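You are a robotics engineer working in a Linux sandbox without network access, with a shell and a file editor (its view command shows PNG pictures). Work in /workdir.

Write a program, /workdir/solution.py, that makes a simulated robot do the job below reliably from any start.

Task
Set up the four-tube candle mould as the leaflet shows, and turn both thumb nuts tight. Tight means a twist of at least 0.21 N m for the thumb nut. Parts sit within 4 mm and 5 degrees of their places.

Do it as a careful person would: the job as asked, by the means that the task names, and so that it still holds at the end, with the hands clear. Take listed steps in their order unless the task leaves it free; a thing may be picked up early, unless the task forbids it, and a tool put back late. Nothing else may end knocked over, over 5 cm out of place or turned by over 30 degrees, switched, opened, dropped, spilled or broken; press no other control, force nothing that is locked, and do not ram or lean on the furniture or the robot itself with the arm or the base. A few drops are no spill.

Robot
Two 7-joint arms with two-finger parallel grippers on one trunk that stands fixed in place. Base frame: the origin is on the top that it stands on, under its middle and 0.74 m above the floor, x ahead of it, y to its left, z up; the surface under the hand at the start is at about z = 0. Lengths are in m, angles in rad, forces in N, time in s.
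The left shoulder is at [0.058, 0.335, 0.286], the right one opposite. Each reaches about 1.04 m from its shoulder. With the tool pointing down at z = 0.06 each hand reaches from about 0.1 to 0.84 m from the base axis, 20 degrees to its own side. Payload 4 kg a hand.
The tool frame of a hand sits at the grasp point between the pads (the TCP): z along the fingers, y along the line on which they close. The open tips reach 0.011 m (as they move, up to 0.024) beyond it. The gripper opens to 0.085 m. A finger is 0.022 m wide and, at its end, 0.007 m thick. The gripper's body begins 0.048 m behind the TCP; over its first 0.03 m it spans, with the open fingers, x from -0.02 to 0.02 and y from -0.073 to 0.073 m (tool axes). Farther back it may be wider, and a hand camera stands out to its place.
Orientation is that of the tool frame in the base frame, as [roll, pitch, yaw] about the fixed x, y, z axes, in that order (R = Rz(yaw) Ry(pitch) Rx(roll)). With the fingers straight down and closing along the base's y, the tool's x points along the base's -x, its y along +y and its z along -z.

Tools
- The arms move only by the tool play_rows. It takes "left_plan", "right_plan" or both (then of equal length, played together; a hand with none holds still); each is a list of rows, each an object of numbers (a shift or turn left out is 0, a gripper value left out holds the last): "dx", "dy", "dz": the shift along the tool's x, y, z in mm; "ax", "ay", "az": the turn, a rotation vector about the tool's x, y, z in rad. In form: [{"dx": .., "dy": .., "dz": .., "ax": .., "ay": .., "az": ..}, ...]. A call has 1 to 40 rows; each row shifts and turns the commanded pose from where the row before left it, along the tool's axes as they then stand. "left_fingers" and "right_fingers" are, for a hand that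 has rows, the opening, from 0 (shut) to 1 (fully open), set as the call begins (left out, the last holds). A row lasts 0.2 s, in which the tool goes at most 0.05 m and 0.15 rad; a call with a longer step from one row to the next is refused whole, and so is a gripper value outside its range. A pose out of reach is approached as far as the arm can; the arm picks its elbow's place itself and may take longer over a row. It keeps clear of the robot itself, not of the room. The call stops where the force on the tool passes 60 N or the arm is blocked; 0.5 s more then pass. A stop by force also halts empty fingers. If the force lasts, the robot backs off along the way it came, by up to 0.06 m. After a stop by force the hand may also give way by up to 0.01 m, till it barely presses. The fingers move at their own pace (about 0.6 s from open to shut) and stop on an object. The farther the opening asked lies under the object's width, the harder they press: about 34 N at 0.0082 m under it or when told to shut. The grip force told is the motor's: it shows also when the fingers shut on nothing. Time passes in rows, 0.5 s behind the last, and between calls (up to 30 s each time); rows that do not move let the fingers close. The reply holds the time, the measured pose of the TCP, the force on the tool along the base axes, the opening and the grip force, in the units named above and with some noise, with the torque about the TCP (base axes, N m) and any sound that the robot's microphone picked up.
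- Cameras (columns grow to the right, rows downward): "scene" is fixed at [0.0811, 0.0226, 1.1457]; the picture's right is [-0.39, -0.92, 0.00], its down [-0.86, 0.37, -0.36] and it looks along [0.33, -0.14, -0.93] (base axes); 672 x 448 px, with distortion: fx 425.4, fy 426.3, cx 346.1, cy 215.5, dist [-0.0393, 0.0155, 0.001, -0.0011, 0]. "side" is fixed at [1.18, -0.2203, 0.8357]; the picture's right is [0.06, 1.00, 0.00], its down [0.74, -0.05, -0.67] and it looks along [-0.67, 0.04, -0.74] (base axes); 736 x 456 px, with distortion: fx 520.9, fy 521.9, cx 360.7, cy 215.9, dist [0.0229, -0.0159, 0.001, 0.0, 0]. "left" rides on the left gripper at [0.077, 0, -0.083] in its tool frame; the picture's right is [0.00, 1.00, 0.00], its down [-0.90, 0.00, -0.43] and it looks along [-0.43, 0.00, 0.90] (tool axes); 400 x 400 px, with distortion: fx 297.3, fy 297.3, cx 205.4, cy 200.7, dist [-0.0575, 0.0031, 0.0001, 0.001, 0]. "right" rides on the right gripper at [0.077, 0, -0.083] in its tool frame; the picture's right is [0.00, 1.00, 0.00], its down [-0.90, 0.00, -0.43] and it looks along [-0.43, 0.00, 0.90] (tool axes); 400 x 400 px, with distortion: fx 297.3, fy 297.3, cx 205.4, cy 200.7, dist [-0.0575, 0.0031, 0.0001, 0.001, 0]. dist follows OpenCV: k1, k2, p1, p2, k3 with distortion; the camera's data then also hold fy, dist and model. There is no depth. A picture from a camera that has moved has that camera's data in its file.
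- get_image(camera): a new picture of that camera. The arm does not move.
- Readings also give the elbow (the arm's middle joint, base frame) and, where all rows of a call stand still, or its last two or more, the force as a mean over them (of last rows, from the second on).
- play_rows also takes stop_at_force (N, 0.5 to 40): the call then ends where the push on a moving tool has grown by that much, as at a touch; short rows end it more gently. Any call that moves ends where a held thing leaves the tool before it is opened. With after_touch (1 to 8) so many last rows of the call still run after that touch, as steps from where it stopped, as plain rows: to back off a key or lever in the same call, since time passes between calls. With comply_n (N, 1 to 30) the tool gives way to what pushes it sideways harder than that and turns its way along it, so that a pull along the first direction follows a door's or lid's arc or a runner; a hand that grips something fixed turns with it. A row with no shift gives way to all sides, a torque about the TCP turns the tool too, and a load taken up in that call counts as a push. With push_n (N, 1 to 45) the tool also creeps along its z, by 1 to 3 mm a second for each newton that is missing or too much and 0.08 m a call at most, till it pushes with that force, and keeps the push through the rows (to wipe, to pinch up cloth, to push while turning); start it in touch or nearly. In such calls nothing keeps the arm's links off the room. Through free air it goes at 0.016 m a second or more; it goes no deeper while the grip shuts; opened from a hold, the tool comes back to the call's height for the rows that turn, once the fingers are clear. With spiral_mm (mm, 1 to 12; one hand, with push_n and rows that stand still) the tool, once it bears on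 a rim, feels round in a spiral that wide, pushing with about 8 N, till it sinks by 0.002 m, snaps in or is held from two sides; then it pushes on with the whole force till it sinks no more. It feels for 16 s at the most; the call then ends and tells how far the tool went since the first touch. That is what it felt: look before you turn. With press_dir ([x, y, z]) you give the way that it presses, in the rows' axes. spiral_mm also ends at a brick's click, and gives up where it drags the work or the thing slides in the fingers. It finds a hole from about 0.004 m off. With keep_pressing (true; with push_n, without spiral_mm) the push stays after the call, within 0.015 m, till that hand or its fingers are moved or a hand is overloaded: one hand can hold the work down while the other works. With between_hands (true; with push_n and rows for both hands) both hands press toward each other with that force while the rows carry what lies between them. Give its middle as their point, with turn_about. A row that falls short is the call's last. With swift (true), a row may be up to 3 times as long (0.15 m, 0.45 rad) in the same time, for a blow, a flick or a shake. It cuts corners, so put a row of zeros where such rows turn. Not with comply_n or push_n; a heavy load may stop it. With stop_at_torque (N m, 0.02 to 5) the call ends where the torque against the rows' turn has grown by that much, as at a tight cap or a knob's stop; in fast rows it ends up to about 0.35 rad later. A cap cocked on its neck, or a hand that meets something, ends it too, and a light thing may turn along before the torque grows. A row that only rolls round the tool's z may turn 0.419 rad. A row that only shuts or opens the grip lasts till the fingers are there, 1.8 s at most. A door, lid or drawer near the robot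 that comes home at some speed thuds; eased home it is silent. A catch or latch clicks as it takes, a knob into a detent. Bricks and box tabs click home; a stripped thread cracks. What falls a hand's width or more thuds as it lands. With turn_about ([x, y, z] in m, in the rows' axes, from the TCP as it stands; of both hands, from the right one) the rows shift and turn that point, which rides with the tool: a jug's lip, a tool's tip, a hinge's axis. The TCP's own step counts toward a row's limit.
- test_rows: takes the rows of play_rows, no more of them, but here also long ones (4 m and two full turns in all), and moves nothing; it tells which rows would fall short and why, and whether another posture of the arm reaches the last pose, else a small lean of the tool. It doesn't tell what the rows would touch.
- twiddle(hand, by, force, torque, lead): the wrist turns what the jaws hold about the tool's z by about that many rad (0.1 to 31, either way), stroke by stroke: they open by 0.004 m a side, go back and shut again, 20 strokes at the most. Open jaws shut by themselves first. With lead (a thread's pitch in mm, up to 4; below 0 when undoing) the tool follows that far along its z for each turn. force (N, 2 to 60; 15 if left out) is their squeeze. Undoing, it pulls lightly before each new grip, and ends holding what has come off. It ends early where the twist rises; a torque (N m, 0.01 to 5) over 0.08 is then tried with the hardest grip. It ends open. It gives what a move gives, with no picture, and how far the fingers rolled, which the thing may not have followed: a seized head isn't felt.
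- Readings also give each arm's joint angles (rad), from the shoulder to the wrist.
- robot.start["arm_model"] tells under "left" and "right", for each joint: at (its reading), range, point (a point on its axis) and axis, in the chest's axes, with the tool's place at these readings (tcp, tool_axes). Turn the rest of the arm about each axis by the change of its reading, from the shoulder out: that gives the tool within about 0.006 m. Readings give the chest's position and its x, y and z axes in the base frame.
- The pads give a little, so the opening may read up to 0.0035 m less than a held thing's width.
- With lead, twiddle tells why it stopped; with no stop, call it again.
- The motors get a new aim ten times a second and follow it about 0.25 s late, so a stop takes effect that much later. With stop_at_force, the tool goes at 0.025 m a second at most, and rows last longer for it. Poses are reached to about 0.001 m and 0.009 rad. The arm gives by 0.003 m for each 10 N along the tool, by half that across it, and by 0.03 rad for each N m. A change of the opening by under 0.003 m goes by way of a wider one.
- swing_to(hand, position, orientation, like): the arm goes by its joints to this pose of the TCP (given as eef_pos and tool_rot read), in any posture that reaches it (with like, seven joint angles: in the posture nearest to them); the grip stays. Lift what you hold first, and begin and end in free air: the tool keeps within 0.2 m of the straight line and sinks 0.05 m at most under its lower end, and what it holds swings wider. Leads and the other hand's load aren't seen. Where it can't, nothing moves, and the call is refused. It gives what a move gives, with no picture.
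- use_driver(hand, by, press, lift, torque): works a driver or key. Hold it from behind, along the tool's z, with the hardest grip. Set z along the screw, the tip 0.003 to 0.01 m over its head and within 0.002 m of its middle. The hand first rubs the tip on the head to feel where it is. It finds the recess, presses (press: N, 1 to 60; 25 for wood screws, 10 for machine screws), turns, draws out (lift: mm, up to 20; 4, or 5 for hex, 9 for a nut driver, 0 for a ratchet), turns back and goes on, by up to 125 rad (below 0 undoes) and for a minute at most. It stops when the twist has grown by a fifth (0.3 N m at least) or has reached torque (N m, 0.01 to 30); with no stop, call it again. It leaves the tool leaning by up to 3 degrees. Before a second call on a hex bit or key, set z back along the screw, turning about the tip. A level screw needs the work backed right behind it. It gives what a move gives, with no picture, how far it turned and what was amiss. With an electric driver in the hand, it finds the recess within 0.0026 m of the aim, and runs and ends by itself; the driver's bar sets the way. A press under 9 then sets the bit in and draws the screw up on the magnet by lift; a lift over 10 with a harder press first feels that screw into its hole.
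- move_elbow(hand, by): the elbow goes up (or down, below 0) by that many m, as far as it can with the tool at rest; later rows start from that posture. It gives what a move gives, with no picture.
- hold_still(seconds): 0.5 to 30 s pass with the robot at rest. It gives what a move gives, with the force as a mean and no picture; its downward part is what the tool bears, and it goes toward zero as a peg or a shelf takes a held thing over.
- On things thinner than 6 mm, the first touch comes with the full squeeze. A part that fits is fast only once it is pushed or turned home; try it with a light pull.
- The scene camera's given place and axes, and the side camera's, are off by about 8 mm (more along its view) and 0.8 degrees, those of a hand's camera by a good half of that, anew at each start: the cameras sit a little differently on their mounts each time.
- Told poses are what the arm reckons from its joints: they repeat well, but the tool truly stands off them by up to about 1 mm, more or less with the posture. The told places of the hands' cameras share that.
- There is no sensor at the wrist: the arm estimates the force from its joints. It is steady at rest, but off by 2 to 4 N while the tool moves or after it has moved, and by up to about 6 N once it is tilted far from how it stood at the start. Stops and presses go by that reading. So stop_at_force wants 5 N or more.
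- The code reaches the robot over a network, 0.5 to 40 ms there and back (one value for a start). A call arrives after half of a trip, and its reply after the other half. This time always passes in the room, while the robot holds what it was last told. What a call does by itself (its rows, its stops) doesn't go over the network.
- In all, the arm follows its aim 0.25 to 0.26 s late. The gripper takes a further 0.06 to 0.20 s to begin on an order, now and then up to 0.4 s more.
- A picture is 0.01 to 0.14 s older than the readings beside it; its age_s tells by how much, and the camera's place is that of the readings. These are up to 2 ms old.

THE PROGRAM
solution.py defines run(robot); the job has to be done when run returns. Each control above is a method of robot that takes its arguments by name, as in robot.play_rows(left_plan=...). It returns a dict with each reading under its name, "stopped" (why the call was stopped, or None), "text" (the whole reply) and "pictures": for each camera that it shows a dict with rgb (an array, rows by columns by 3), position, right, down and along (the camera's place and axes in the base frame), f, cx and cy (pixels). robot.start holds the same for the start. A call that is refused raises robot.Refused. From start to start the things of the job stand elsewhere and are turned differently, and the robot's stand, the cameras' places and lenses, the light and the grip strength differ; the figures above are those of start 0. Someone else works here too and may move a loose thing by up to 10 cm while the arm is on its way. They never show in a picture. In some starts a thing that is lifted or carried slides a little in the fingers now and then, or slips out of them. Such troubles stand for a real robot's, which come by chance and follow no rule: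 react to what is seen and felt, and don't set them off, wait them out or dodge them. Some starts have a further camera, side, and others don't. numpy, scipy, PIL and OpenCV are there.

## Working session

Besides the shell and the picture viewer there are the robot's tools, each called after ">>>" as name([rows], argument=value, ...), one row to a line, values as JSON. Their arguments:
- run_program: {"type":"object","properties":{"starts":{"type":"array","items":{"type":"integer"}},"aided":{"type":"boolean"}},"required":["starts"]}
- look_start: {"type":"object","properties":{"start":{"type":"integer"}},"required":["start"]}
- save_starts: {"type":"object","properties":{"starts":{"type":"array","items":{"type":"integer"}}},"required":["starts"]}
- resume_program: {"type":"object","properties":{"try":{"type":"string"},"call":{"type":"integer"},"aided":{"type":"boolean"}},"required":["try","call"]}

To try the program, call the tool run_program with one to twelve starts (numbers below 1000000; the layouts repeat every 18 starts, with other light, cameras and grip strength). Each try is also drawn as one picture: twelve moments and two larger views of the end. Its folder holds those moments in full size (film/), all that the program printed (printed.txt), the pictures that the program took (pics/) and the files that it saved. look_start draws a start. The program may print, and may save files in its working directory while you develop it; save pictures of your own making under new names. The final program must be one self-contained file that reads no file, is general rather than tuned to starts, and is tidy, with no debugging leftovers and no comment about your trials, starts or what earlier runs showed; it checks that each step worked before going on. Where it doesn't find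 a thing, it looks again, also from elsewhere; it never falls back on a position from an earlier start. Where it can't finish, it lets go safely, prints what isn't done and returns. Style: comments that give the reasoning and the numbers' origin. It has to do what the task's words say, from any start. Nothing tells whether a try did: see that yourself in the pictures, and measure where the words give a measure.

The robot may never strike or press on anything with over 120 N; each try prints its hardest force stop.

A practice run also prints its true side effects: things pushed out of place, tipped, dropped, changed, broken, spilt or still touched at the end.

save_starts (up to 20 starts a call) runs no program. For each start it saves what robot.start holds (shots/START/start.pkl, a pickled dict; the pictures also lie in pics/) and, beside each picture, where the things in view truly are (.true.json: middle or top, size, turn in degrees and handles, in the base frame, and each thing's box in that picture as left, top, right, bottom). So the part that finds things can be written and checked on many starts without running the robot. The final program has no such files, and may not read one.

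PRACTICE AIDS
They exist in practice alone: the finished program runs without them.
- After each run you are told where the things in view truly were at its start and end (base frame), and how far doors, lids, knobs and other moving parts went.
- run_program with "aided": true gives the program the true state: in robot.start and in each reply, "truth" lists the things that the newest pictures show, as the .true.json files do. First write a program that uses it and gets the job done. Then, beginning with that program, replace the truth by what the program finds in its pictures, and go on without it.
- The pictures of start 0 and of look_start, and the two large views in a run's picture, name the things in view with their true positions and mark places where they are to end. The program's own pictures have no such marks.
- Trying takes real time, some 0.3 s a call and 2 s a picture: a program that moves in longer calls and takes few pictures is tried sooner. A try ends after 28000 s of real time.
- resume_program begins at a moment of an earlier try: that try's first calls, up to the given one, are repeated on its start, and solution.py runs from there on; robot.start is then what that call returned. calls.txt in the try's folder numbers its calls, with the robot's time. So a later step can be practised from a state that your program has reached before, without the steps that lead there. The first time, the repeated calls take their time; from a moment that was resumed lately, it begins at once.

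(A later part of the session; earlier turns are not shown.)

View /workdir/dev/a.png

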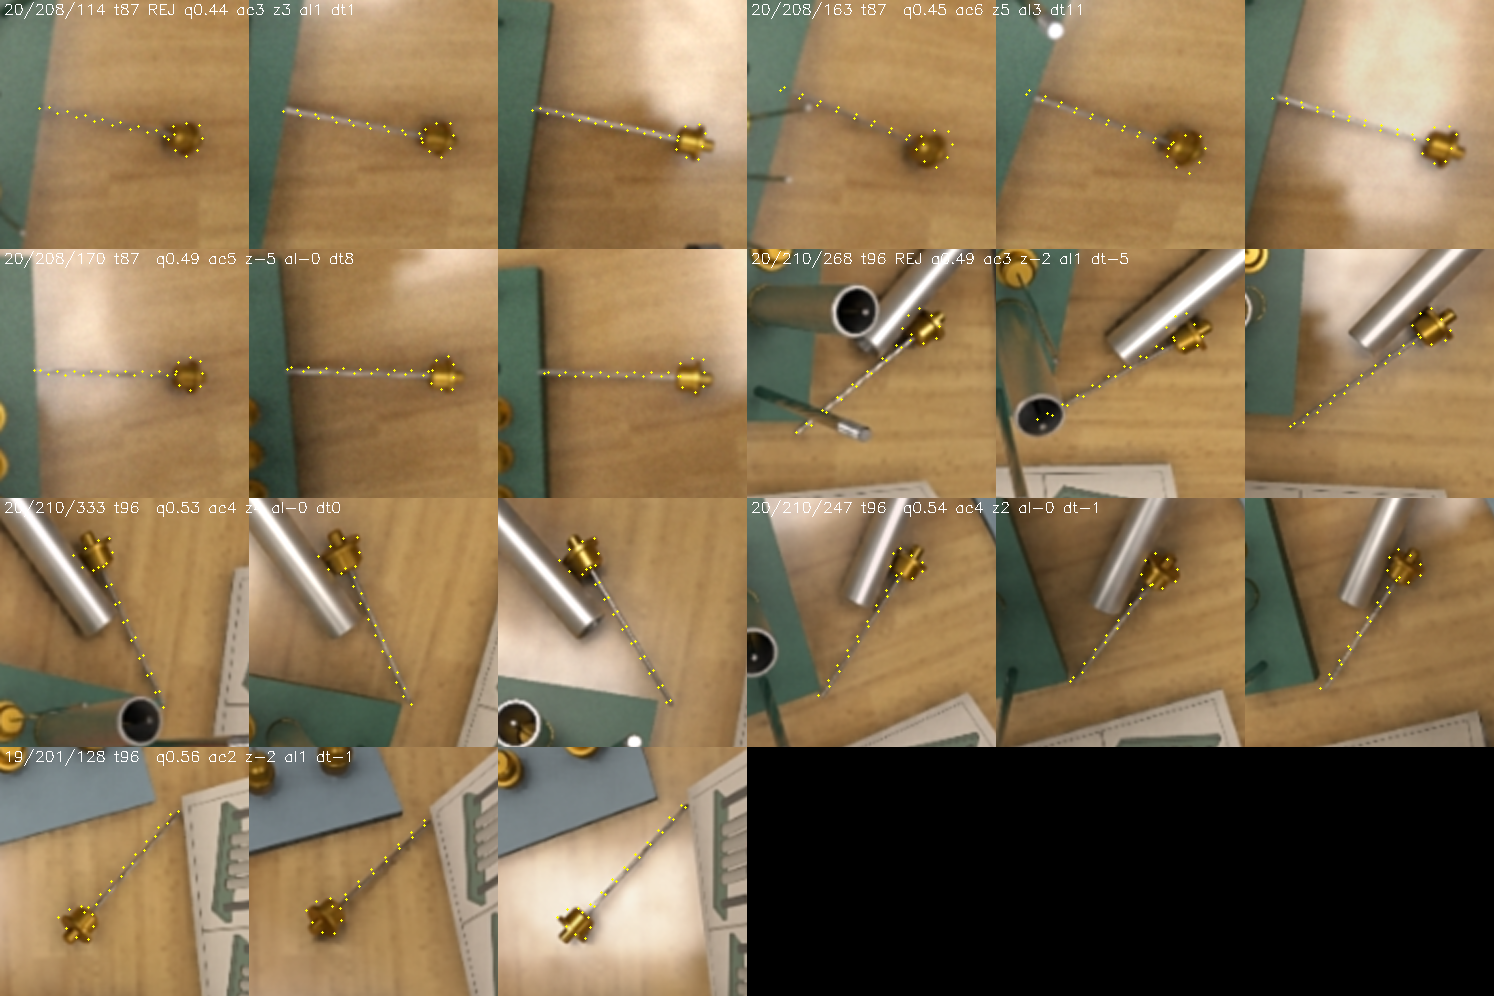

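```bash
cd /workdir/dev && wc -l src/* && cat src/00_geometry* src/10_vision*
```

```text
  114 src/00_geometry.py
  267 src/10_vision.py
  248 src/20_things.py
  257 src/30_arm.py
  415 src/40_job.py
 1301 total
from contextlib import suppress
from itertools import chain

import cv2
import numpy as np
from scipy.spatial.transform import Rotation

UP = np.array([0.0, 0.0, 1.0])


def turn(rotvec):
    return cv2.Rodrigues(np.asarray(rotvec, float))[0]


def turn_of(matrix):
    return Rotation.from_matrix(matrix).as_rotvec()


def about_z(angle):
    return turn(UP * angle)


def heading(vector):
    return float(np.arctan2(vector[1], vector[0]))


def wrap(angle, period=2 * np.pi):
    return (angle + period / 2) % period - period / 2


def norm(vector):
    return float(np.linalg.norm(vector))


def unit(vector):
    return vector / (np.linalg.norm(vector, axis=-1, keepdims=True) + 1e-12)


def at(xy, z):
    return np.array([xy[0], xy[1], z], float)


def apart(a, b):
    return float(np.hypot(a[0] - b[0], a[1] - b[1]))


def onto(a, b):
    axis = np.cross(a, b)
    return turn(unit(axis) * np.arctan2(norm(axis), a @ b))


def attitude(azimuth, lean=0.0):
    return about_z(azimuth) @ turn([0, -lean, 0]) @ np.diag([1.0, -1.0, -1.0])


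class Trouble(Exception):
    pass


class Refusal(Trouble):
    pass


class Pose:
    def __init__(self, pos, rot=np.eye(3)):
        self.pos, self.rot = np.array(pos, float), rot

    def __call__(self, points):
        return np.asarray(points) @ self.rot.T + self.pos

    def __matmul__(self, other):
        return Pose(self(other.pos), self.rot @ other.rot)

    def inverse(self):
        return Pose(-self.pos @ self.rot, self.rot.T)

    def shifted(self, by):
        return Pose(self.pos + by, self.rot)

    def at_height(self, z):
        return Pose(at(self.pos, z), self.rot)

    def nudged(self, by, pivot=0.0):
        rot = turn(by[3:6]) @ self.rot
        return Pose(self.pos + by[:3] + (self.axis - rot[:, 2]) * pivot, rot)

    @property
    def axis(self):
        return self.rot[:, 2]

    @property
    def tilt(self):
        return float(np.arccos(np.clip(self.rot[2, 2], -1, 1)))

    @property
    def yaw(self):
        return heading(self.rot[:, 0])


def circle(radius, z, x=0.0, n=36):
    angle = np.arange(n) * 2 * np.pi / n
    return np.stack([x + radius * np.cos(angle), radius * np.sin(angle), np.full(n, z)], 1)


def ticks(low, high, step):
    return np.linspace(low, high, int(np.ceil((high - low) / step)) + 1)


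def drum(radius, low, high, x=0.0):
    return np.vstack([circle(radius, z, x) for z in ticks(low, high, 0.01)])


def box(xs, ys, zs, step=1.0):
    return np.stack(np.meshgrid(*[ticks(*ends, step) for ends in (xs, ys, zs)]), -1).reshape(-1, 3)


GAMMA = 1.5
BLEED = 0.5
WOOD = np.array([172, 135, 87], np.float32)


def balanced(rgb):
    rgb = cv2.GaussianBlur(np.asarray(rgb, np.float32), (0, 0), 0.6) + 6
    pixels = rgb[::3, ::3].reshape(-1, 3)
    red, green, blue = np.log(pixels / WOOD).T
    wood = pixels[(abs(red - green) < 0.14) & (abs(blue - green) < 0.15) & (abs(green) < 0.6)]
    return rgb * WOOD / np.median(wood, 0) if len(wood) > 0.03 * len(pixels) else rgb


class View:
    def __init__(self, picture):
        self.lens = np.array([[picture["f"], 0, picture["cx"]],
                              [0, picture.get("fy", picture["f"]), picture["cy"]], [0, 0, 1.0]])
        self.dist = np.array(picture.get("dist", np.zeros(5)), float)
        axes = np.array([picture["right"], picture["down"], picture["along"]]).T
        self.told = self.camera = Pose(picture["position"], Rotation.from_matrix(axes).as_matrix())
        self.tool = None
        self.rgb = balanced(picture["rgb"])
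        self.covered = np.zeros(self.rgb.shape[:2], np.uint8)
        red, green, blue = np.moveaxis(self.rgb, 2, 0)
        r, b = np.log(red / green), np.log(blue / green)
        colours = {
            "green": np.minimum(-r - 0.55 * b, 0.1 - r) / 0.2 - 0.3,
            "red": (r + 0.55 * b) / 0.4 - 0.1,
            "blue": np.minimum(b + 0.14, 0.04 - r) / 0.12,
            "brass": np.min([-b - 1.6 * r, -2 * b - 0.5, 4 * r], 0) / 0.24 - 0.35,
            "wood": np.min([r - 0.08, 0.5 - r, -0.2 - b, 0.75 + b], 0) / 0.1,
            "grey": np.min([r + 0.04, 0.24 - r, 0.32 + b], 0) / 0.08,
            "black": (100 - self.rgb.max(2)) / 35,
        }
        self.maps = {name: np.clip(share, 0, 1) for name, share in colours.items()}
        light = (self.rgb / 135) ** GAMMA * (135 / GAMMA)
        red, green, blue = np.moveaxis(light, 2, 0)
        redder = (red - 1.27 ** GAMMA * green) / 40
        self.maps.update(greener=(0.8 ** GAMMA * green - red) / 40, redder=redder, unred=-redder,
                         unyellow=(1.2 * blue - green) / 40, brassier=-b - 1.6 * r,
                         greyer=-4 * np.clip(np.hypot(r - 0.04, b + 0.04), 0.06, 0.3), hue=4 * np.dstack([r, b]),
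                         faint=0.02 + green / 1000, lighter=green / 50, darker=-green / 50, any=light / 80)

    def remount(self, mount):
        self.camera = self.told @ Pose(mount[:3], turn(mount[3:]))

    def project(self, points):
        local = (np.asarray(points) - self.camera.pos) @ self.camera.rot
        depth = np.maximum(local[..., 2], 1e-3)
        x, y = local[..., 0] / depth, local[..., 1] / depth
        k1, k2, p1, p2, k3 = self.dist
        rr = np.minimum(x * x + y * y, 1.5)
        gain = 1 + rr * (k1 + rr * (k2 + rr * k3)) + 2 * np.clip(p1 * y + p2 * x, -0.01, 0.01)
        return np.stack([x * gain + p2 * rr, y * gain + p1 * rr], -1) * np.diag(self.lens)[:2] + self.lens[:2, 2]

    def on_level(self, pixels, z):
        flat = cv2.undistortPoints(np.asarray(pixels, float).reshape(-1, 1, 2), self.lens, self.dist)[:, 0]
        rays = unit(np.column_stack([flat, np.ones(len(flat))]) @ self.camera.rot.T)
        return self.camera.pos + rays * (z - self.camera.pos[2]) / np.minimum(rays[:, 2:], -0.05)

    def sample(self, name, pixels):
        image, grid = self.maps[name], np.asarray(pixels, np.float32)
        values = cv2.remap(image, grid.reshape(len(grid), -1, 2), None, cv2.INTER_LINEAR,
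                           borderMode=cv2.BORDER_REPLICATE)
        return values.reshape(grid.shape[:-1] + image.shape[2:])

    def shadow(self, solids):
        mask = np.zeros_like(self.covered)
        for solid in solids:
            hull = cv2.convexHull(np.clip(self.project(solid), -8000, 8000).round().astype(np.int32))
            cv2.fillConvexPoly(mask, hull, 1)
        return cv2.dilate(mask, np.ones((5, 5), np.uint8))

    def shows(self, pixels, hidden=0):
        height, width = self.covered.shape
        u, v = np.moveaxis(np.asarray(pixels).round().astype(int), -1, 0)
        inside = (u > 2) & (u < width - 3) & (v > 2) & (v < height - 3)
        return inside & ((self.covered | hidden)[v.clip(0, height - 1), u.clip(0, width - 1)] == 0)

    def outline(self, pose, solid):
        pixels = self.project(pose(solid)).astype(np.float32)
        hull = cv2.convexHull(pixels, clockwise=True, returnPoints=False)[:, 0]
        hull = np.append(hull, hull[0])
        way = np.append(0, np.cumsum(np.linalg.norm(np.diff(pixels[hull], axis=0), axis=1)))
        marks = np.linspace(0, way[-1], int(np.clip(way[-1] / 3, 24, 200)), endpoint=False)
        return np.stack([np.interp(marks, way, coordinate) for coordinate in solid[hull].T], 1)

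    def match(self, pose, edge, name, reach, hidden):
        pixels = self.project(pose(edge))
        along = unit(np.gradient(pixels, axis=0))
        outward = np.stack([-along[:, 1], along[:, 0]], 1)
        steps = np.arange(-reach - 1.5, reach + 1.6, 0.25)
        profile = self.sample(name, pixels[:, None] + outward[:, None] * steps[:, None])
        fall, steps = profile[:, :-8] - profile[:, 8:], steps[4:-4]
        if fall.ndim == 3:
            fall = np.linalg.norm(fall, axis=2)
        rows, best = np.arange(len(edge)), fall[:, 2:-2].argmax(1) + 2
        before, peak, after = fall[rows, best - 2], fall[rows, best], fall[rows, best + 2]
        vertex = 0.25 * (before - after) / np.minimum(before + after - 2 * peak, -1e-6)
        offset = steps[best] + np.clip(vertex, -0.5, 0.5)
        good = (hidden is None or self.shows(pixels, hidden)) & (peak > self.sample("faint", pixels))
        found = (pixels + outward * offset[:, None])[good]
        return lambda pose: ((self.project(pose(edge[good])) - found) * outward[good]).sum(1)

    def agreement(self, points, name, shifts, hidden):
        along = unit(np.gradient(self.project(points), axis=0))
        outward = along[:, ::-1] * [-1, 1]
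        pixels = self.project(points + shifts[:, None])
        across, beside = [self.sample(name, pixels - way) - self.sample(name, pixels + way) for way in (outward, along)]
        if across.ndim == 3:
            across, beside = np.linalg.norm(across, axis=2), np.linalg.norm(beside, axis=2)
        score = (across * abs(across) - beside ** 2) / (across ** 2 + beside ** 2 + self.sample("faint", pixels) ** 2)
        shown = self.shows(pixels, hidden)
        return np.array([(np.maximum(score, -0.3) * shown).sum(1), shown.sum(1)])

    def patches(self, name, z):
        mask = ((self.maps[name] > 0.5) & (self.covered == 0)).astype(np.uint8)
        mask = cv2.morphologyEx(mask, cv2.MORPH_CLOSE, np.ones((3, 3), np.uint8))
        for contour in cv2.findContours(mask, cv2.RETR_EXTERNAL, cv2.CHAIN_APPROX_NONE)[0]:
            if len(contour) >= 10:
                flat = self.on_level(contour, z)[:, :2].astype(np.float32)
                middle, (length, width), angle = cv2.minAreaRect(flat)
                if length < width:
                    length, width, angle = width, length, angle + 90
                yield length, width, cv2.contourArea(flat), Pose(at(middle, z), about_z(np.radians(angle)))


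def solve(residuals, x, slack, scale):
    for _ in range(2):
        now = residuals(x)
        jacobian = np.stack([(residuals(x + step) - now) * 1e3 for step in np.diag(slack) * 1e-3], 1)
        change = np.zeros(len(x))
        for _ in range(5):
            weight = 1 / (scale ** 2 + (now + jacobian @ change) ** 2 / 4)
            normal = jacobian.T @ (jacobian * weight[:, None]) + np.eye(len(x))
            change = -np.linalg.solve(normal, jacobian.T @ (weight * now) + x / slack)
        x = x + change * slack
    return x


def fit(views, edges, pose, slack, reaches, solids, pivot=0.0, shift=0.0, mount=None):
    slack = np.maximum([*slack, BLEED if mount is None else 0.1], 1e-7)
    x = np.zeros(len(slack))
    x[:3] = shift
    masks = [view.shadow(solids) for view in views]

    def residuals(x):
        if mount is not None:
            mount[:] = x[6:12]
            for view in views:
                view.remount(mount)
        moved = pose.nudged(x, pivot)
        return np.concatenate([misses(moved) for misses in matches] + [misses(tool) for tool, misses in pads]) + x[-1]

    for reach in reaches:
        now = pose.nudged(x, pivot)
        matches = [view.match(now, edge, name, reach, hidden)
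                   for view, hidden in zip(views, masks) for edge, name in edges(view, now)]
        pads = [(view.tool, view.match(view.tool, edge, "darker", 2 * reach - 1.5, None))
                for view in views for edge in PAD_EDGES if mount is not None]
        x = solve(residuals, x, slack, max(0.3, reach / 5))
        residuals(x)
    return pose.nudged(x, pivot)


def support(views, edges, pose, solids, shifts=np.zeros((1, 3))):
    sums = {}
    for view in views:
        hidden = view.shadow(solids)
        for edge, name in edges(view, pose):
            agreement = view.agreement(pose(edge), name, shifts, hidden)
            for key in (None, view, name):
                sums[key] = sums.get(key, 0) + agreement
    total, count = sums.pop(None)
    whole = np.maximum(total, 0) / np.maximum(count, 8)
    scores = np.array([(np.maximum(total, 0) + 6 * whole) / (count + 6) for total, count in sums.values()])
    return np.sqrt(scores.min(0) * scores.mean(0))


class Survey:
    CELL, HALF = 0.0015, 0.27

    def __init__(self, views, middle):
        self.views, self.middle = views, middle
        span = np.arange(-self.HALF, self.HALF, self.CELL)
        self.grid = np.stack(np.meshgrid(span, span, [0.0]), -1)[:, :, 0] + at(middle, 0)
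        self.pixels = {}

    def covers(self, point):
        return apart(point, self.middle) < self.HALF and all(view.shows(view.project(point)) for view in self.views)

    def plans(self, name, z):
        if z not in self.pixels:
            self.pixels[z] = [view.project(self.grid + UP * z) for view in self.views]
        return np.array([view.sample(name, pixels) * view.shows(pixels)
                         for view, pixels in zip(self.views, self.pixels[z])])

    def mean(self, plan, inside, size):
        span = np.arange(-int(size / self.CELL), int(size / self.CELL) + 1) * self.CELL
        kernel = inside(*np.meshgrid(span, span)).astype(np.float32)
        return cv2.filter2D(plan, -1, kernel / kernel.sum(), borderType=cv2.BORDER_CONSTANT)

    def ring(self, plan, inner, outer):
        return self.mean(plan, lambda x, y: (np.hypot(x, y) >= inner) & (np.hypot(x, y) <= outer), outer)

    def peaks(self, score, least, spacing, most=8):
        score = score.astype(np.float32)
        for _ in range(most):
            _, best, _, (column, row) = cv2.minMaxLoc(score)
            if best < least:
                return
            cv2.circle(score, (column, row), int(spacing / self.CELL), -np.inf, -1)
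            yield row, column

    def spots(self, score, least, spacing=0.022):
        return [self.grid[cell] for cell in self.peaks(score, least, spacing)]

    def middle_of(self, name, point, radius):
        normal, right = np.eye(3) * 1e-4, point * 1e-4
        for view in self.views:
            patch = box((-radius, radius), (-radius, radius), (0, 0), self.CELL) + point
            share = view.sample(name, view.project(patch)) + 1e-3
            ray = unit(share @ patch / share.sum() - view.camera.pos)
            across = (np.eye(3) - np.outer(ray, ray)) * share.mean() ** 2
            normal, right = normal + across, right + across @ view.camera.pos
        return np.linalg.solve(normal, right)

    def bars(self, name, radius, length):
        for z in (0.02, 0.04):
            plans = np.array([view.sample(name, view.project(self.grid + UP * z)) for view in self.views])
            plan, angles, scores = plans.mean(0), np.arange(24) * np.pi / 24, []
            for c, s in zip(np.cos(angles), np.sin(angles)):
                left, bar, right = [self.mean(plan, lambda x, y: (abs(c * x + s * y) < length / 2)
                                              & (abs(c * y - s * x - side * radius) < 0.007), 0.075) for side in (-2, 0, 2)]
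                beyond = self.mean(plan, lambda x, y: (abs(abs(c * x + s * y) - length / 2 - 0.008) < 0.006)
                                   & (abs(c * y - s * x) < 0.007), 0.075)
                scores.append(bar - 0.75 * np.maximum(left, right) - 0.25 * beyond)
            for cell in self.peaks(np.max(scores, 0), 0.15, 0.04, 5):
                axis = about_z(angles[np.argmax([score[cell] for score in scores])])[:, 0]
                yield Pose(at(self.grid[cell], z - 0.004) - axis * length / 2, onto(UP, axis))

    def clearings(self, radius):
        for name, z in (("wood", 0.0), ("blue", BOARD)):
            bare = (cv2.blur(self.plans(name, z).max(0), (3, 3)) > 0.5).astype(np.uint8)
            room = cv2.distanceTransform(np.pad(bare, 1), cv2.DIST_L2, 3)[1:-1, 1:-1] * self.CELL
            yield from (at(spot, z) for spot in self.spots(room, radius, 0.08)[:5])


class Space:
    CELL, CORNER, SHAPE = 0.02, np.array([-0.3, -1.1, 0.01]), (75, 110, 15)

    def __init__(self):
        self.cells = np.moveaxis(np.indices(self.SHAPE), 0, -1) * self.CELL + self.CORNER
        self.free = np.zeros(self.SHAPE, bool)

    def carve(self, view):
        ground = np.max([view.maps[name] for name in ("wood", "blue", "green", "red", "brass")], 0) > 0.5
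        size = int(0.07 * view.lens[0, 0] / view.camera.pos[2]) | 1
        other = cv2.medianBlur((~ground).astype(np.uint8), size)
        self.free |= view.shows(view.project(self.cells), other)

    def doubt(self, points):
        low = points[points[:, 2] < self.CELL * self.SHAPE[2]]
        cells = np.clip(((low - self.CORNER) / self.CELL).round().astype(int), 0, np.array(self.SHAPE) - 1)
        return (~self.free[tuple(cells.T)]).sum() / len(points)
```

```bash
cd /workdir/dev && cat src/20_things*
```

```text
HOLES = (-0.057, -0.019, 0.019, 0.057)
STUDS = (-0.118, 0.118)
BASE_TOP = 0.019
STUD_TOP = 0.164
BOARD = 0.009
CLEAR = 0.195
TALL = 0.29


class Thing:
    name, solids, length, round = "", [], 0.0, False

    def __init__(self, pose):
        self.pose = pose
        self.seat = self.origin = None

    def bodies(self):
        return [self.pose(solid) for solid in self.solids]

    def lowest(self):
        return min(body[:, 2].min() for body in self.bodies())

    def highest(self):
        return max(body[:, 2].max() for body in self.bodies())

    def middle(self):
        return self.pose(UP * self.length / 2)

    def marks(self, view, pose):
        return self.edges(view, pose)

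    def refit(self, views, others, sideways, heights=(0.0, 0.0), tilt=0.0):
        if not views:
            return False
        solids = [body for other in others if other is not self for body in other.bodies()
                  if body[:, 2].max() > self.lowest() + 0.004]
        step = 1.8 * norm(self.middle() - views[0].camera.pos) / views[0].lens[0, 0]
        shifts = box((-sideways, sideways), (-sideways, sideways), np.divide(heights, 2), step) * [1, 1, 2]
        ranges = np.array([sideways, sideways, heights[1] - heights[0]]) + 1e-6
        scores = support(views, self.marks, self.pose, solids, shifts) - 0.06 * ((shifts / ranges) ** 2).sum(1)
        yaw = 0.0 if self.round and self.pose.tilt < 0.3 else 0.05
        reaches = (5, 4, 3, 2, 1.5) if tilt or yaw else (1.5, 1.5, 1.0)
        pose = fit(views, self.edges, self.pose, [*ranges / 4, tilt, tilt, yaw], reaches, solids,
                   self.length / 2, shifts[scores.argmax()])
        self.score = support(views, self.marks, pose, solids)[0]
        if self.score > 0.45:
            self.pose = pose
        return self.score > 0.45


def slabs(view, colour, z, length, width):
    return [pose for long, wide, area, pose in view.patches(colour, z)
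            if abs(long - length) < 0.04 and abs(wide - width) < 0.03 and area > 0.5 * length * width]


class Base(Thing):
    name = "mould base"
    solids = [box((-0.14, 0.14), (-0.04, 0.04), (0, BASE_TOP), 0.0065)] + [drum(0.004, BASE_TOP, STUD_TOP, x) for x in STUDS]

    def marks(self, view, pose):
        return [(view.outline(pose, self.solids[0]), "greener")]

    def edges(self, view, pose):
        return self.marks(view, pose) + [(circle(0.0053, BASE_TOP, x, 16), "darker") for x in HOLES]


class Part(Thing):
    round, reversible = True, False
    leans = (0.2, 0.3, 0.4, 0.5)
    under = -0.002
    sway = 0.0
    slide = 0.032
    high = 0.006
    play = 0.0013
    push = 7
    least = 0.45
    slim = True

    def tint(self, views):
        points = self.pose(self.solids[0] * [0.7, 0.7, 1])
        return max(view.sample(self.colour, view.project(points)).mean() for view in views)

    def sits(self, seat):
        offset = self.pose.pos - seat.pos
        return norm(offset[:2]) < 0.0035 and -0.012 < offset[2] < min(self.high, 0.006) and self.pose.tilt < 0.07

    def refit_held(self, view):
        held = self.pose
        if self.slide and self.refit([view], [], 0.0, (-self.slide, 0.002)) and norm(self.pose.pos - held.pos) < 0.002:
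            self.pose = held
        return self.refit([view], [], 0.003, tilt=self.sway)

    def excludes(self, other):
        distance = min(norm(other.middle() - self.middle()), norm(other.pose.pos - self.pose.pos))
        return distance < 0.017 and (type(other) is type(self) or not other.seat)

    def grips(self):
        upright, floor = self.pose.tilt < 0.5, self.lowest() - self.under
        poses = [self.pose]
        if self.reversible and not upright:
            poses.append(self.pose @ Pose(UP * self.length, turn([np.pi, 0, 0])))
        for pose in poses:
            if upright:
                ways = [(pose.rot @ attitude(spin, lean), self.grip, 5 * abs(lean - self.leans[0]))
                        for lean in self.leans for spin in self.spins()]
            else:
                ways = [(turn(pose.axis * roll) @ attitude(heading(pose.axis * sense), lean), height,
                         6 * abs(roll) + 30 * abs(height - self.waists[0]))
                        for sense in (1, -1) for lean in (-0.25, 0.0, 0.45, 0.85)
                        for roll in (0.0, -0.3, 0.3) for height in self.waists]
            for rot, height, dislike in ways:
                tool = Pose(pose(UP * height) - rot[:, 2] * PAD, rot)
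                tips = min(tool(body)[:, 2].min() for gap in (self.width, self.opening) for body in fingers(gap))
                yield tool.shifted(UP * max(0.0, floor - tips)), pose, dislike

    def spins(self):
        count = 16 if self.round else 2
        return np.arange(count) * 2 * np.pi / count


class Pin(Part):
    name, colour, length, width, opening = "wick pin", "brass", 0.144, 0.0032, 0.02
    seats = [Pose([x, 0, 0.009]) for x in HOLES]
    grip, waists, entry = 0.113, (0.05, 0.065, 0.08, 0.1), 0.024
    slide, high = 0.0, 0.005
    plug = np.vstack([drum(0.0141, 0.010, 0.014), circle(0.0095, 0.026)])
    solids = [plug, drum(0.0016, 0.026, 0.144), drum(0.004, 0, 0.01)]

    def edges(self, view, pose):
        rod = [(view.outline(pose, self.solids[1]), "any")] if pose.tilt > 0.15 else []
        return [(view.outline(pose, self.plug), "any")] + rod

    @staticmethod
    def ridges(views, plug, axes):
        contrasts = []
        for view in views:
            pixels = view.project(plug + axes[:, None] * np.linspace(0.03, 0.12, 15)[:, None])
            across = unit(pixels[:, -1:] - pixels[:, :1])[..., ::-1] * [-2.5, 2.5]
            left, right = [view.sample("any", pixels) - view.sample("any", pixels + side) for side in (across, -across)]
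            contrast = np.sqrt(np.clip((left * right).sum(2), 0, 0.3 ** 2))
            contrasts.append((contrast * view.shows(pixels)).mean(1))
        return np.prod(contrasts, 0) ** (1 / len(views))

    @classmethod
    def guesses(cls, survey):
        height = np.linspace(1, -0.35, 8000)
        azimuth = np.arange(len(height)) * np.pi * (3 - np.sqrt(5))
        axes = np.column_stack([*(np.sqrt(1 - height ** 2) * [np.cos(azimuth), np.sin(azimuth)]), height])
        for spot in survey.spots(survey.ring(survey.plans("brass", 0.024).mean(0), 0, 0.013), 0.22):
            plug = survey.middle_of("brass", at(spot, 0.024), 0.02)
            contrast = cls.ridges(survey.views, plug, axes)
            axis = axes[contrast.argmax()]
            if axis[2] > 0.99 or contrast.max() < max(0.1, 1.5 * contrast[height > 0.998].max()):
                axis = UP
            yield Pose(plug - axis * 0.016, onto(UP, axis))


class Tube(Part):
    name, colour, length, width, opening = "tube", "grey", 0.12, 0.027, 0.044
    seats = [Pose([x, 0, 0.023]) for x in HOLES]
    grip, waists, entry = 0.091, (0.095, 0.11, 0.07), 0.045
    solids = [drum(0.0135, 0, 0.12)]
    reversible, play = True, 0.003

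    def edges(self, view, pose):
        if pose.tilt > 0.6:
            return [(view.outline(pose, self.solids[0] * [0.8, 0.8, 1] + pose.rot[2] * 0.005), "hue")]
        if unit(view.camera.pos - pose(UP * 0.12)) @ pose.axis < 0.55:
            return [(view.outline(pose, self.solids[0]), "any")]
        return [(circle(0.012, 0.12), "darker")]

    @classmethod
    def guesses(cls, survey):
        mouths = [survey.ring(plan, 0.012, 0.0145) - survey.ring(plan, 0.005, 0.0105)
                  for plan in survey.plans("lighter", 0.12 + BOARD / 2)]
        yield from (Pose(at(spot, BOARD / 2)) for spot in survey.spots(np.min(mouths, 0), 0.5))
        yield from survey.bars("greyer", 0.011, 0.12)


class Spacer(Part):
    name, colour, length, width, opening = "spacer sleeve", "black", 0.117, 0.019, 0.038
    seats = [Pose([x, 0, BASE_TOP]) for x in STUDS]
    grip, waists, entry = 0.091, (0.092, 0.107, 0.07), STUD_TOP + 0.008
    solids = [drum(0.0095, 0, 0.117)]
    leans = (0.2, 0.0, 0.35, -0.2, 0.5)
    reversible, sway, play, high, least = True, 0.02, 0.002, 0.012, 0.7

    def edges(self, view, pose):
        bore = [(circle(0.0052, 0.117), "darker")] if norm(view.camera.pos - pose(UP * 0.2)) < 0.08 else []
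        return [(view.outline(pose, self.solids[0]), "darker")] + bore

    @classmethod
    def guesses(cls, survey):
        column = np.min([survey.plans("black", z) for z in (0.025, 0.065, 0.11)], (0, 1))
        yield from (Pose(at(spot, BOARD / 2)) for spot in survey.spots(survey.ring(column, 0, 0.008), 0.5))
        yield from survey.bars("black", 0.0095, 0.117)


class Plate(Part):
    name, colour, length, width, opening = "top plate", "red", 0.018, 0.052, 0.072
    seats = [Pose([0, 0, 0.136])]
    grip, waists, entry = 0.0, (), STUD_TOP + 0.01
    solids = [box((-0.135, 0.135), (-0.026, 0.026), (0, 0.006), 0.01),
              box((-0.08, 0.08), (-0.026, 0.026), (0.006, 0.018), 0.012)]
    leans = (0.0, 0.15, -0.15, 0.3, -0.3)
    round, slim, under, high, slide, play, push = False, False, 0.004, 0.0035, 0.012, 0.001, 12

    def edges(self, view, pose):
        eye = pose.inverse()(view.camera.pos)
        edges = []
        for x in HOLES:
            rim = circle(0.0148, 0, x)
            rim[:, 2] = 0.006 * (((eye - rim) * (rim - [x, 0, 0]))[:, :2].sum(1) > 0)
            edges.append((rim, "unred"))
        slab = view.outline(pose, self.solids[0])
        slab = np.roll(slab, -abs(slab[:, 0]).argmin(), 0)
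        ends = [slab[slab[:, 0] * side > 0.095] for side in (1, -1)]
        return edges + [(end, "redder") for end in ends if len(end) > 2]

    @classmethod
    def guesses(cls, survey):
        for view in survey.views:
            yield from (pose.shifted(-UP * 0.006) for pose in slabs(view, "red", 0.025, 0.27, 0.052))


class Nut(Part):
    name, colour, length, width, opening = "thumb nut", "brass", 0.015, 0.03, 0.046
    seats = [Pose([x, 0, 0.1495]) for x in STUDS]
    grip, waists, entry = 0.010, (0.010,), STUD_TOP + 0.008
    solids = [np.vstack([drum(0.0146, 0.005, 0.015), circle(0.009, 0)])]
    leans = (0.0, -0.2, 0.2, -0.35, 0.35, -0.5, 0.5, -0.65)
    slim, slide, turned = False, 0.012, 0.0

    def edges(self, view, pose):
        raised, between_pads = pose.pos[2] > 0.1, norm(view.camera.pos - pose.pos) < 0.14
        bore = [] if self.turned else [(circle(0.0044, 0.015), "unyellow" if raised else "darker")]
        return [(view.outline(pose, self.solids[0]), "brassier" if raised and not between_pads else "any")] + bore

    @classmethod
    def guesses(cls, survey):
        for spot in survey.spots(survey.ring(survey.plans("brass", 0.016).mean(0), 0.006, 0.014), 0.22):
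            yield Pose(at(spot, BOARD / 2))


class Peg(Thing):
    solids = [drum(0.012, 0, 0.014)]
```

```bash
cd /workdir/dev && cat src/30_arm*
```

```text
FULL_GAP = 0.085
PAD = 0.015


def hand_boxes(gap):
    tip, y = np.interp(gap, [0, 0.025, 0.051, FULL_GAP], [0.024, 0.0234, 0.0202, 0.011]), gap / 2
    return np.array([[(-0.011, 0.011), (y, y + 0.008), (tip - 0.06, tip)],
                     [(-0.011, 0.011), (y, y + 0.015), (tip - 0.06, tip - 0.017)],
                     [(-0.02, 0.018), (y, y + 0.045), (-0.075, tip - 0.047)],
                     [(-0.025, 0.025), (0, 0.073), (-0.08, -0.046)],
                     [(0.02, 0.105), (0, 0.035), (-0.13, -0.066)],
                     [(-0.052, 0.052), (0, 0.06), (-0.36, -0.078)]])


def halves(boxes, step=1.0):
    return [box(*sides, step) * [1, mirror, 1] for sides in boxes for mirror in (1, -1)]


def fingers(gap):
    return halves(hand_boxes(gap)[:3])


PAD_EDGES = [(np.linspace(*ends, 8) * [1, side, 1])[::side] for side in (1, -1) for ends in (
    ((0.011, 0.0443, -0.013), (0.011, 0.0443, 0.009)),
    ((0.008, 0.04275, 0.0113), (-0.008, 0.04275, 0.0113)),
    ((-0.011, 0.04275, 0.009), (-0.011, 0.04275, -0.013)))]
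HAND_BULK = np.vstack(halves(hand_boxes(FULL_GAP)[3:] + [-0.015, 0.015], 0.04))


def clearance(tool, gap, cloud):
    local = tool.inverse()(cloud)
    local[:, 1] = abs(local[:, 1])
    local = local[(abs(local[:, 0] - 0.025) < 0.09) & (local[:, 1] < 0.1) & (local[:, 2] < 0.035)][:, None]
    boxes = hand_boxes(gap)
    outside = np.maximum(np.maximum(boxes[..., 0] - local, local - boxes[..., 1]), 0)
    return np.linalg.norm(outside, axis=2).min(initial=0.01)


class Arm:
    NEAR, FAR = 0.255, 0.712

    def __init__(self, robot, name, space):
        self.robot, self.name, self.space = robot, name, space
        model = robot.start["arm_model"][name]
        chest = Pose(robot.start["chest position"], np.array(robot.start["chest axes"]).T)
        self.zero, self.limits = np.array(model["at"]), np.array(model["range"])
        self.points, self.axes = chest(model["point"]), np.array(model["axis"]) @ chest.rot.T
        self.home = chest @ Pose(model["tcp"], np.array(model["tool_axes"]).T)
        stretched, points, axes = self.forward(np.zeros(7))
        self.stretched, self.sense = stretched.rot, np.sign(axes.sum(1))
        self.shoulder = at(points[0], points[1][2])
        self.upper, self.fore = norm(points[3] - points[1]), norm(points[5] - points[3])
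        self.hand = norm(stretched.pos - points[5])
        self.mount = np.zeros(6)
        self.part, self.hold = None, None
        self.failed = []
        self.read(robot.start)
        self.aim = self.tool
        self.lens = self.tool.inverse() @ View(robot.start["pictures"][name]).told

    def forward(self, q):
        moved, points, axes = Pose(np.zeros(3)), [], []
        for axis, point, angle in zip(self.axes, self.points, q - self.zero):
            points.append(moved(point))
            axes.append(moved.rot @ axis)
            step = turn(axis * angle)
            moved = moved @ Pose(point - step @ point, step)
        return moved @ self.home, np.array(points), np.array(axes)

    def wrist(self, tool):
        return tool.pos - self.hand * tool.axis - self.shoulder

    def reaches(self, tool):
        return self.NEAR - 0.001 < norm(self.wrist(tool)) < self.FAR + 0.001

    def within_reach(self, tool):
        wrist = self.wrist(tool)
        radius = norm(wrist[:2])
        least, most = [np.sqrt(max(span ** 2 - wrist[2] ** 2, 0.01)) for span in (self.NEAR, self.FAR)]
        return tool.shifted(unit(at(wrist, 0)) * (np.clip(radius, least, most) - radius))

    def inverse(self, tool):
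        wrist = self.wrist(tool)
        span = norm(wrist)
        cos = (span ** 2 - self.upper ** 2 - self.fore ** 2) / (2 * self.upper * self.fore)
        if abs(cos) > 0.97:
            return None
        bend = np.arccos(cos)
        lift = np.arccos(wrist[2] / span) - np.arcsin(self.fore * np.sin(bend) / span)
        swivel = np.interp(heading(wrist), [0.0, 0.8], [0.5, -0.3]) if self.name == "right" else 0.0
        q = np.array([heading(wrist), lift, -swivel, bend, 0, 0, 0]) * self.sense
        free = [0, 1, 3]
        for _ in range(5):
            straight, points, axes = self.forward(q)
            miss = self.shoulder + wrist - points[5]
            if norm(miss) < 0.001:
                break
            jacobian = np.cross(axes[free], points[5] - points[free]).T
            q[free] += np.clip(np.linalg.lstsq(jacobian, miss, rcond=1e-3)[0], -0.4, 0.4)
        else:
            return None
        rest = self.stretched @ straight.rot.T @ tool.rot @ self.stretched.T
        a, b = np.arctan2(rest[1, 2], rest[0, 2]), np.arccos(np.clip(rest[2, 2], -1, 1))
        c = np.arctan2(rest[2, 1], -rest[2, 0])
        if abs(a) > 2.0:
            a, b, c = wrap(a + np.pi), -b, wrap(c + np.pi)
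        q[4:] = np.array([a, b, c]) * self.sense[4:]
        return q if ((q > self.limits[:, 0] + 0.04) & (q < self.limits[:, 1] - 0.04)).all() else None

    def strain(self, tool):
        q = self.inverse(tool) if self.reaches(tool) else None
        if q is None or max(abs(q[4]), abs(q[6])) > 2.75:
            return np.inf
        cost = 0.2 * q[6] ** 2 + 0.2 * q[4] ** 2
        bulk = tool(HAND_BULK)
        for column, top in ((self.shoulder, 0.3), (self.shoulder * [1, -1, 1], 0.6)):
            room = np.linalg.norm(bulk[bulk[:, 2] < top, :2] - column[:2], axis=1).min(initial=1.0)
            cost += (max(0.0, 0.11 - room) / 0.02) ** 2
        cost += 3 * sum(apart(tool.pos, other.pos) < 0.05 and norm(tool.rot - other.rot) < 0.5 for other in self.failed)
        if self.name == "right":
            cost += 20 * max(0.0, -0.2 - q[0]) + 20 * max(0.0, 0.15 - q[1])
        return cost

    def vantage(self, target, distance, twist=0.0, side=0.0, out=0.0):
        bearing = heading(target - self.shoulder)
        options = []
        for slant in np.linspace(-0.7, 0.7, 15):
            tip = turn(about_z(bearing) @ [side, -slant, 0])
            rot = tip @ attitude(bearing + twist, 0.35)
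            tool = Pose(target + tip[:, 2] * distance - rot @ self.lens.pos, rot)
            tool = tool.shifted(tip[:, 2] * max(0.0, TALL - tool.pos[2]) / tip[2, 2])
            cramped = 20 * max(0.0, 0.25 - norm(self.wrist(tool)[:2]))
            options.append((self.strain(tool) + cramped + 5 * (slant - out) ** 2, tool, slant))
        return min(options, key=lambda option: option[0])

    def vantages(self, target):
        first, last = [self.vantage(target, 0.44, side=side) for side in (-0.24, 0.24)]
        others = [self.vantage(target, 0.44, out=first[2] + change) for change in (-0.4, 0.4)]
        return first, min(others, key=lambda option: option[0] - 5 * abs(option[2] - first[2])), last

    def read(self, reply):
        rot = Rotation.from_euler("xyz", reply[self.name + "_tool_rot"]).as_matrix()
        self.tool = Pose(reply[self.name + "_eef_pos"], rot)
        self.q = np.array(reply[self.name + "_joint angles"])
        self.gap = reply[self.name + "_finger_gap"]

    def command(self, control, aim, **arguments):
        try:
            reply = getattr(self.robot, control)(**arguments)
        except self.robot.Refused as refusal:
            raise Refusal(f"the {self.name} arm refused a move ({refusal})") from refusal
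        self.read(reply)
        self.aim = self.tool if reply["stopped"] or aim is None else aim
        if self.part:
            self.part.pose = self.tool @ self.hold
            if self.gap < max(0.0015, self.part.width - 0.0045) or self.gap > self.part.width + 0.004:
                name, self.part = self.part.name, None
                raise Trouble(f"the {name} is not between the fingers")
        return reply

    def follow(self, path, step=0.03, still=0, gap=None, **options):
        rows, aim = [], self.aim
        for target in path:
            shift, spin = target.pos - aim.pos, turn_of(aim.rot.T @ target.rot)
            count = int(np.ceil(max(norm(shift) / step, norm(spin) / 0.12, 1)))
            for i in range(count):
                local = shift @ aim.rot @ turn(spin * i / count) * 1000
                rows.append(dict(zip(("dx", "dy", "dz", "ax", "ay", "az"), (np.append(local, spin) / count).tolist())))
            aim = target
        options[self.name + "_plan"] = rows + [{"dz": 0.0}] * still
        if gap is not None:
            options[self.name + "_fingers"] = float(np.clip(gap / FULL_GAP, 0, 1))
        return self.command("play_rows", None if "push_n" in options else aim, **options)["stopped"]

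    def move(self, path, **options):
        stopped = self.follow(path, **options)
        if stopped:
            raise Trouble(f"the {self.name} arm was stopped ({stopped})")

    def feel(self, tool, force=7):
        return self.follow([tool], step=0.005, stop_at_force=force)

    def set_gap(self, gap):
        self.follow([], still=3, gap=gap)

    def plumb(self, tool, **options):
        count = int(abs(tool.pos[2] - self.aim.pos[2]) / 0.027) + 2
        self.move([self.within_reach(tool.at_height(z))
                   for z in np.linspace(self.aim.pos[2], tool.pos[2], count)], **options)

    def above(self, tool, level=CLEAR):
        bodies = halves(hand_boxes(0.0))
        if self.part:
            bodies += [self.hold(solid) for solid in self.part.solids]
        lowest = min(tool(body)[:, 2].min() for body in bodies)
        return tool.shifted(UP * max(0.0, level - lowest, 0.36 - tool(-UP * self.hand)[2]))

    def rise(self, level=CLEAR):
        top = self.above(self.aim, level)
        if top.pos[2] > self.aim.pos[2] + 0.003:
            self.plumb(top)

    def swing(self, tool, like=None, halvings=2):
        like = self.inverse(tool) if like is None else like
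        if like is None:
            raise Trouble(f"a pose is out of the {self.name} arm's reach")
        try:
            stopped = self.command("swing_to", tool, hand=self.name, position=tool.pos.tolist(), like=like.tolist(),
                                   orientation=Rotation.from_matrix(tool.rot).as_euler("xyz").tolist())["stopped"]
        except Refusal:
            if not halvings:
                self.failed.append(tool)
                raise
            half = (self.q + like) / 2
            between = Pose((self.aim.pos + tool.pos) / 2, self.forward(half)[0].rot)
            self.swing(self.within_reach(self.above(between, TALL)), half, halvings - 1)
            return self.swing(tool, like, halvings - 1)
        if stopped:
            raise Trouble(f"the {self.name} arm was stopped ({stopped})")

    def travel(self, tool):
        lane = np.linspace(at(self.aim.pos, 0), at(tool.pos, 0), 12)[:, None] + circle(0.04, CLEAR, n=8)
        level = TALL if self.space.doubt(lane.reshape(-1, 3)) else CLEAR
        self.rise(level)
        self.swing(self.within_reach(self.above(tool, level)))
        if self.aim.pos[2] > self.above(tool).pos[2] + 0.003:
            self.plumb(self.above(tool))

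    def park(self):
        bearing, radius = (-0.22, 0.53) if self.name == "right" else (0.7, 0.34)
        rest = Pose(at(self.shoulder, 0.36) + about_z(bearing)[:, 0] * radius, attitude(bearing))
        if norm(rest.pos - self.tool.pos) < 0.01:
            return
        if self.q[1] * self.sense[1] < 0 and abs(self.q[2]) > 1.0:
            spin = self.q[0] * self.sense[0]
            between = np.array([spin, 0, wrap(bearing - spin), 1.55, 0, 1.59, self.q[6] * self.sense[6]]) * self.sense
            self.swing(self.forward(between)[0], between)
        self.travel(rest)

    def look(self):
        view = View(self.robot.get_image(camera=self.name)["pictures"][self.name])
        view.tool, view.told = self.tool, self.tool @ self.lens
        view.remount(self.mount)
        view.covered = view.shadow([self.tool(body) for body in fingers(self.gap)])
        return view

    def take(self, part, grip):
        self.set_gap(0.0)
        miss = self.tool.inverse()((part.pose @ grip).pos)
        self.part, self.hold = part, Pose(miss * [1, 0, 1]) @ grip.inverse()
        self.follow([], still=1)

    def release(self):
        self.part = None
        self.set_gap(self.gap + 0.014)
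```

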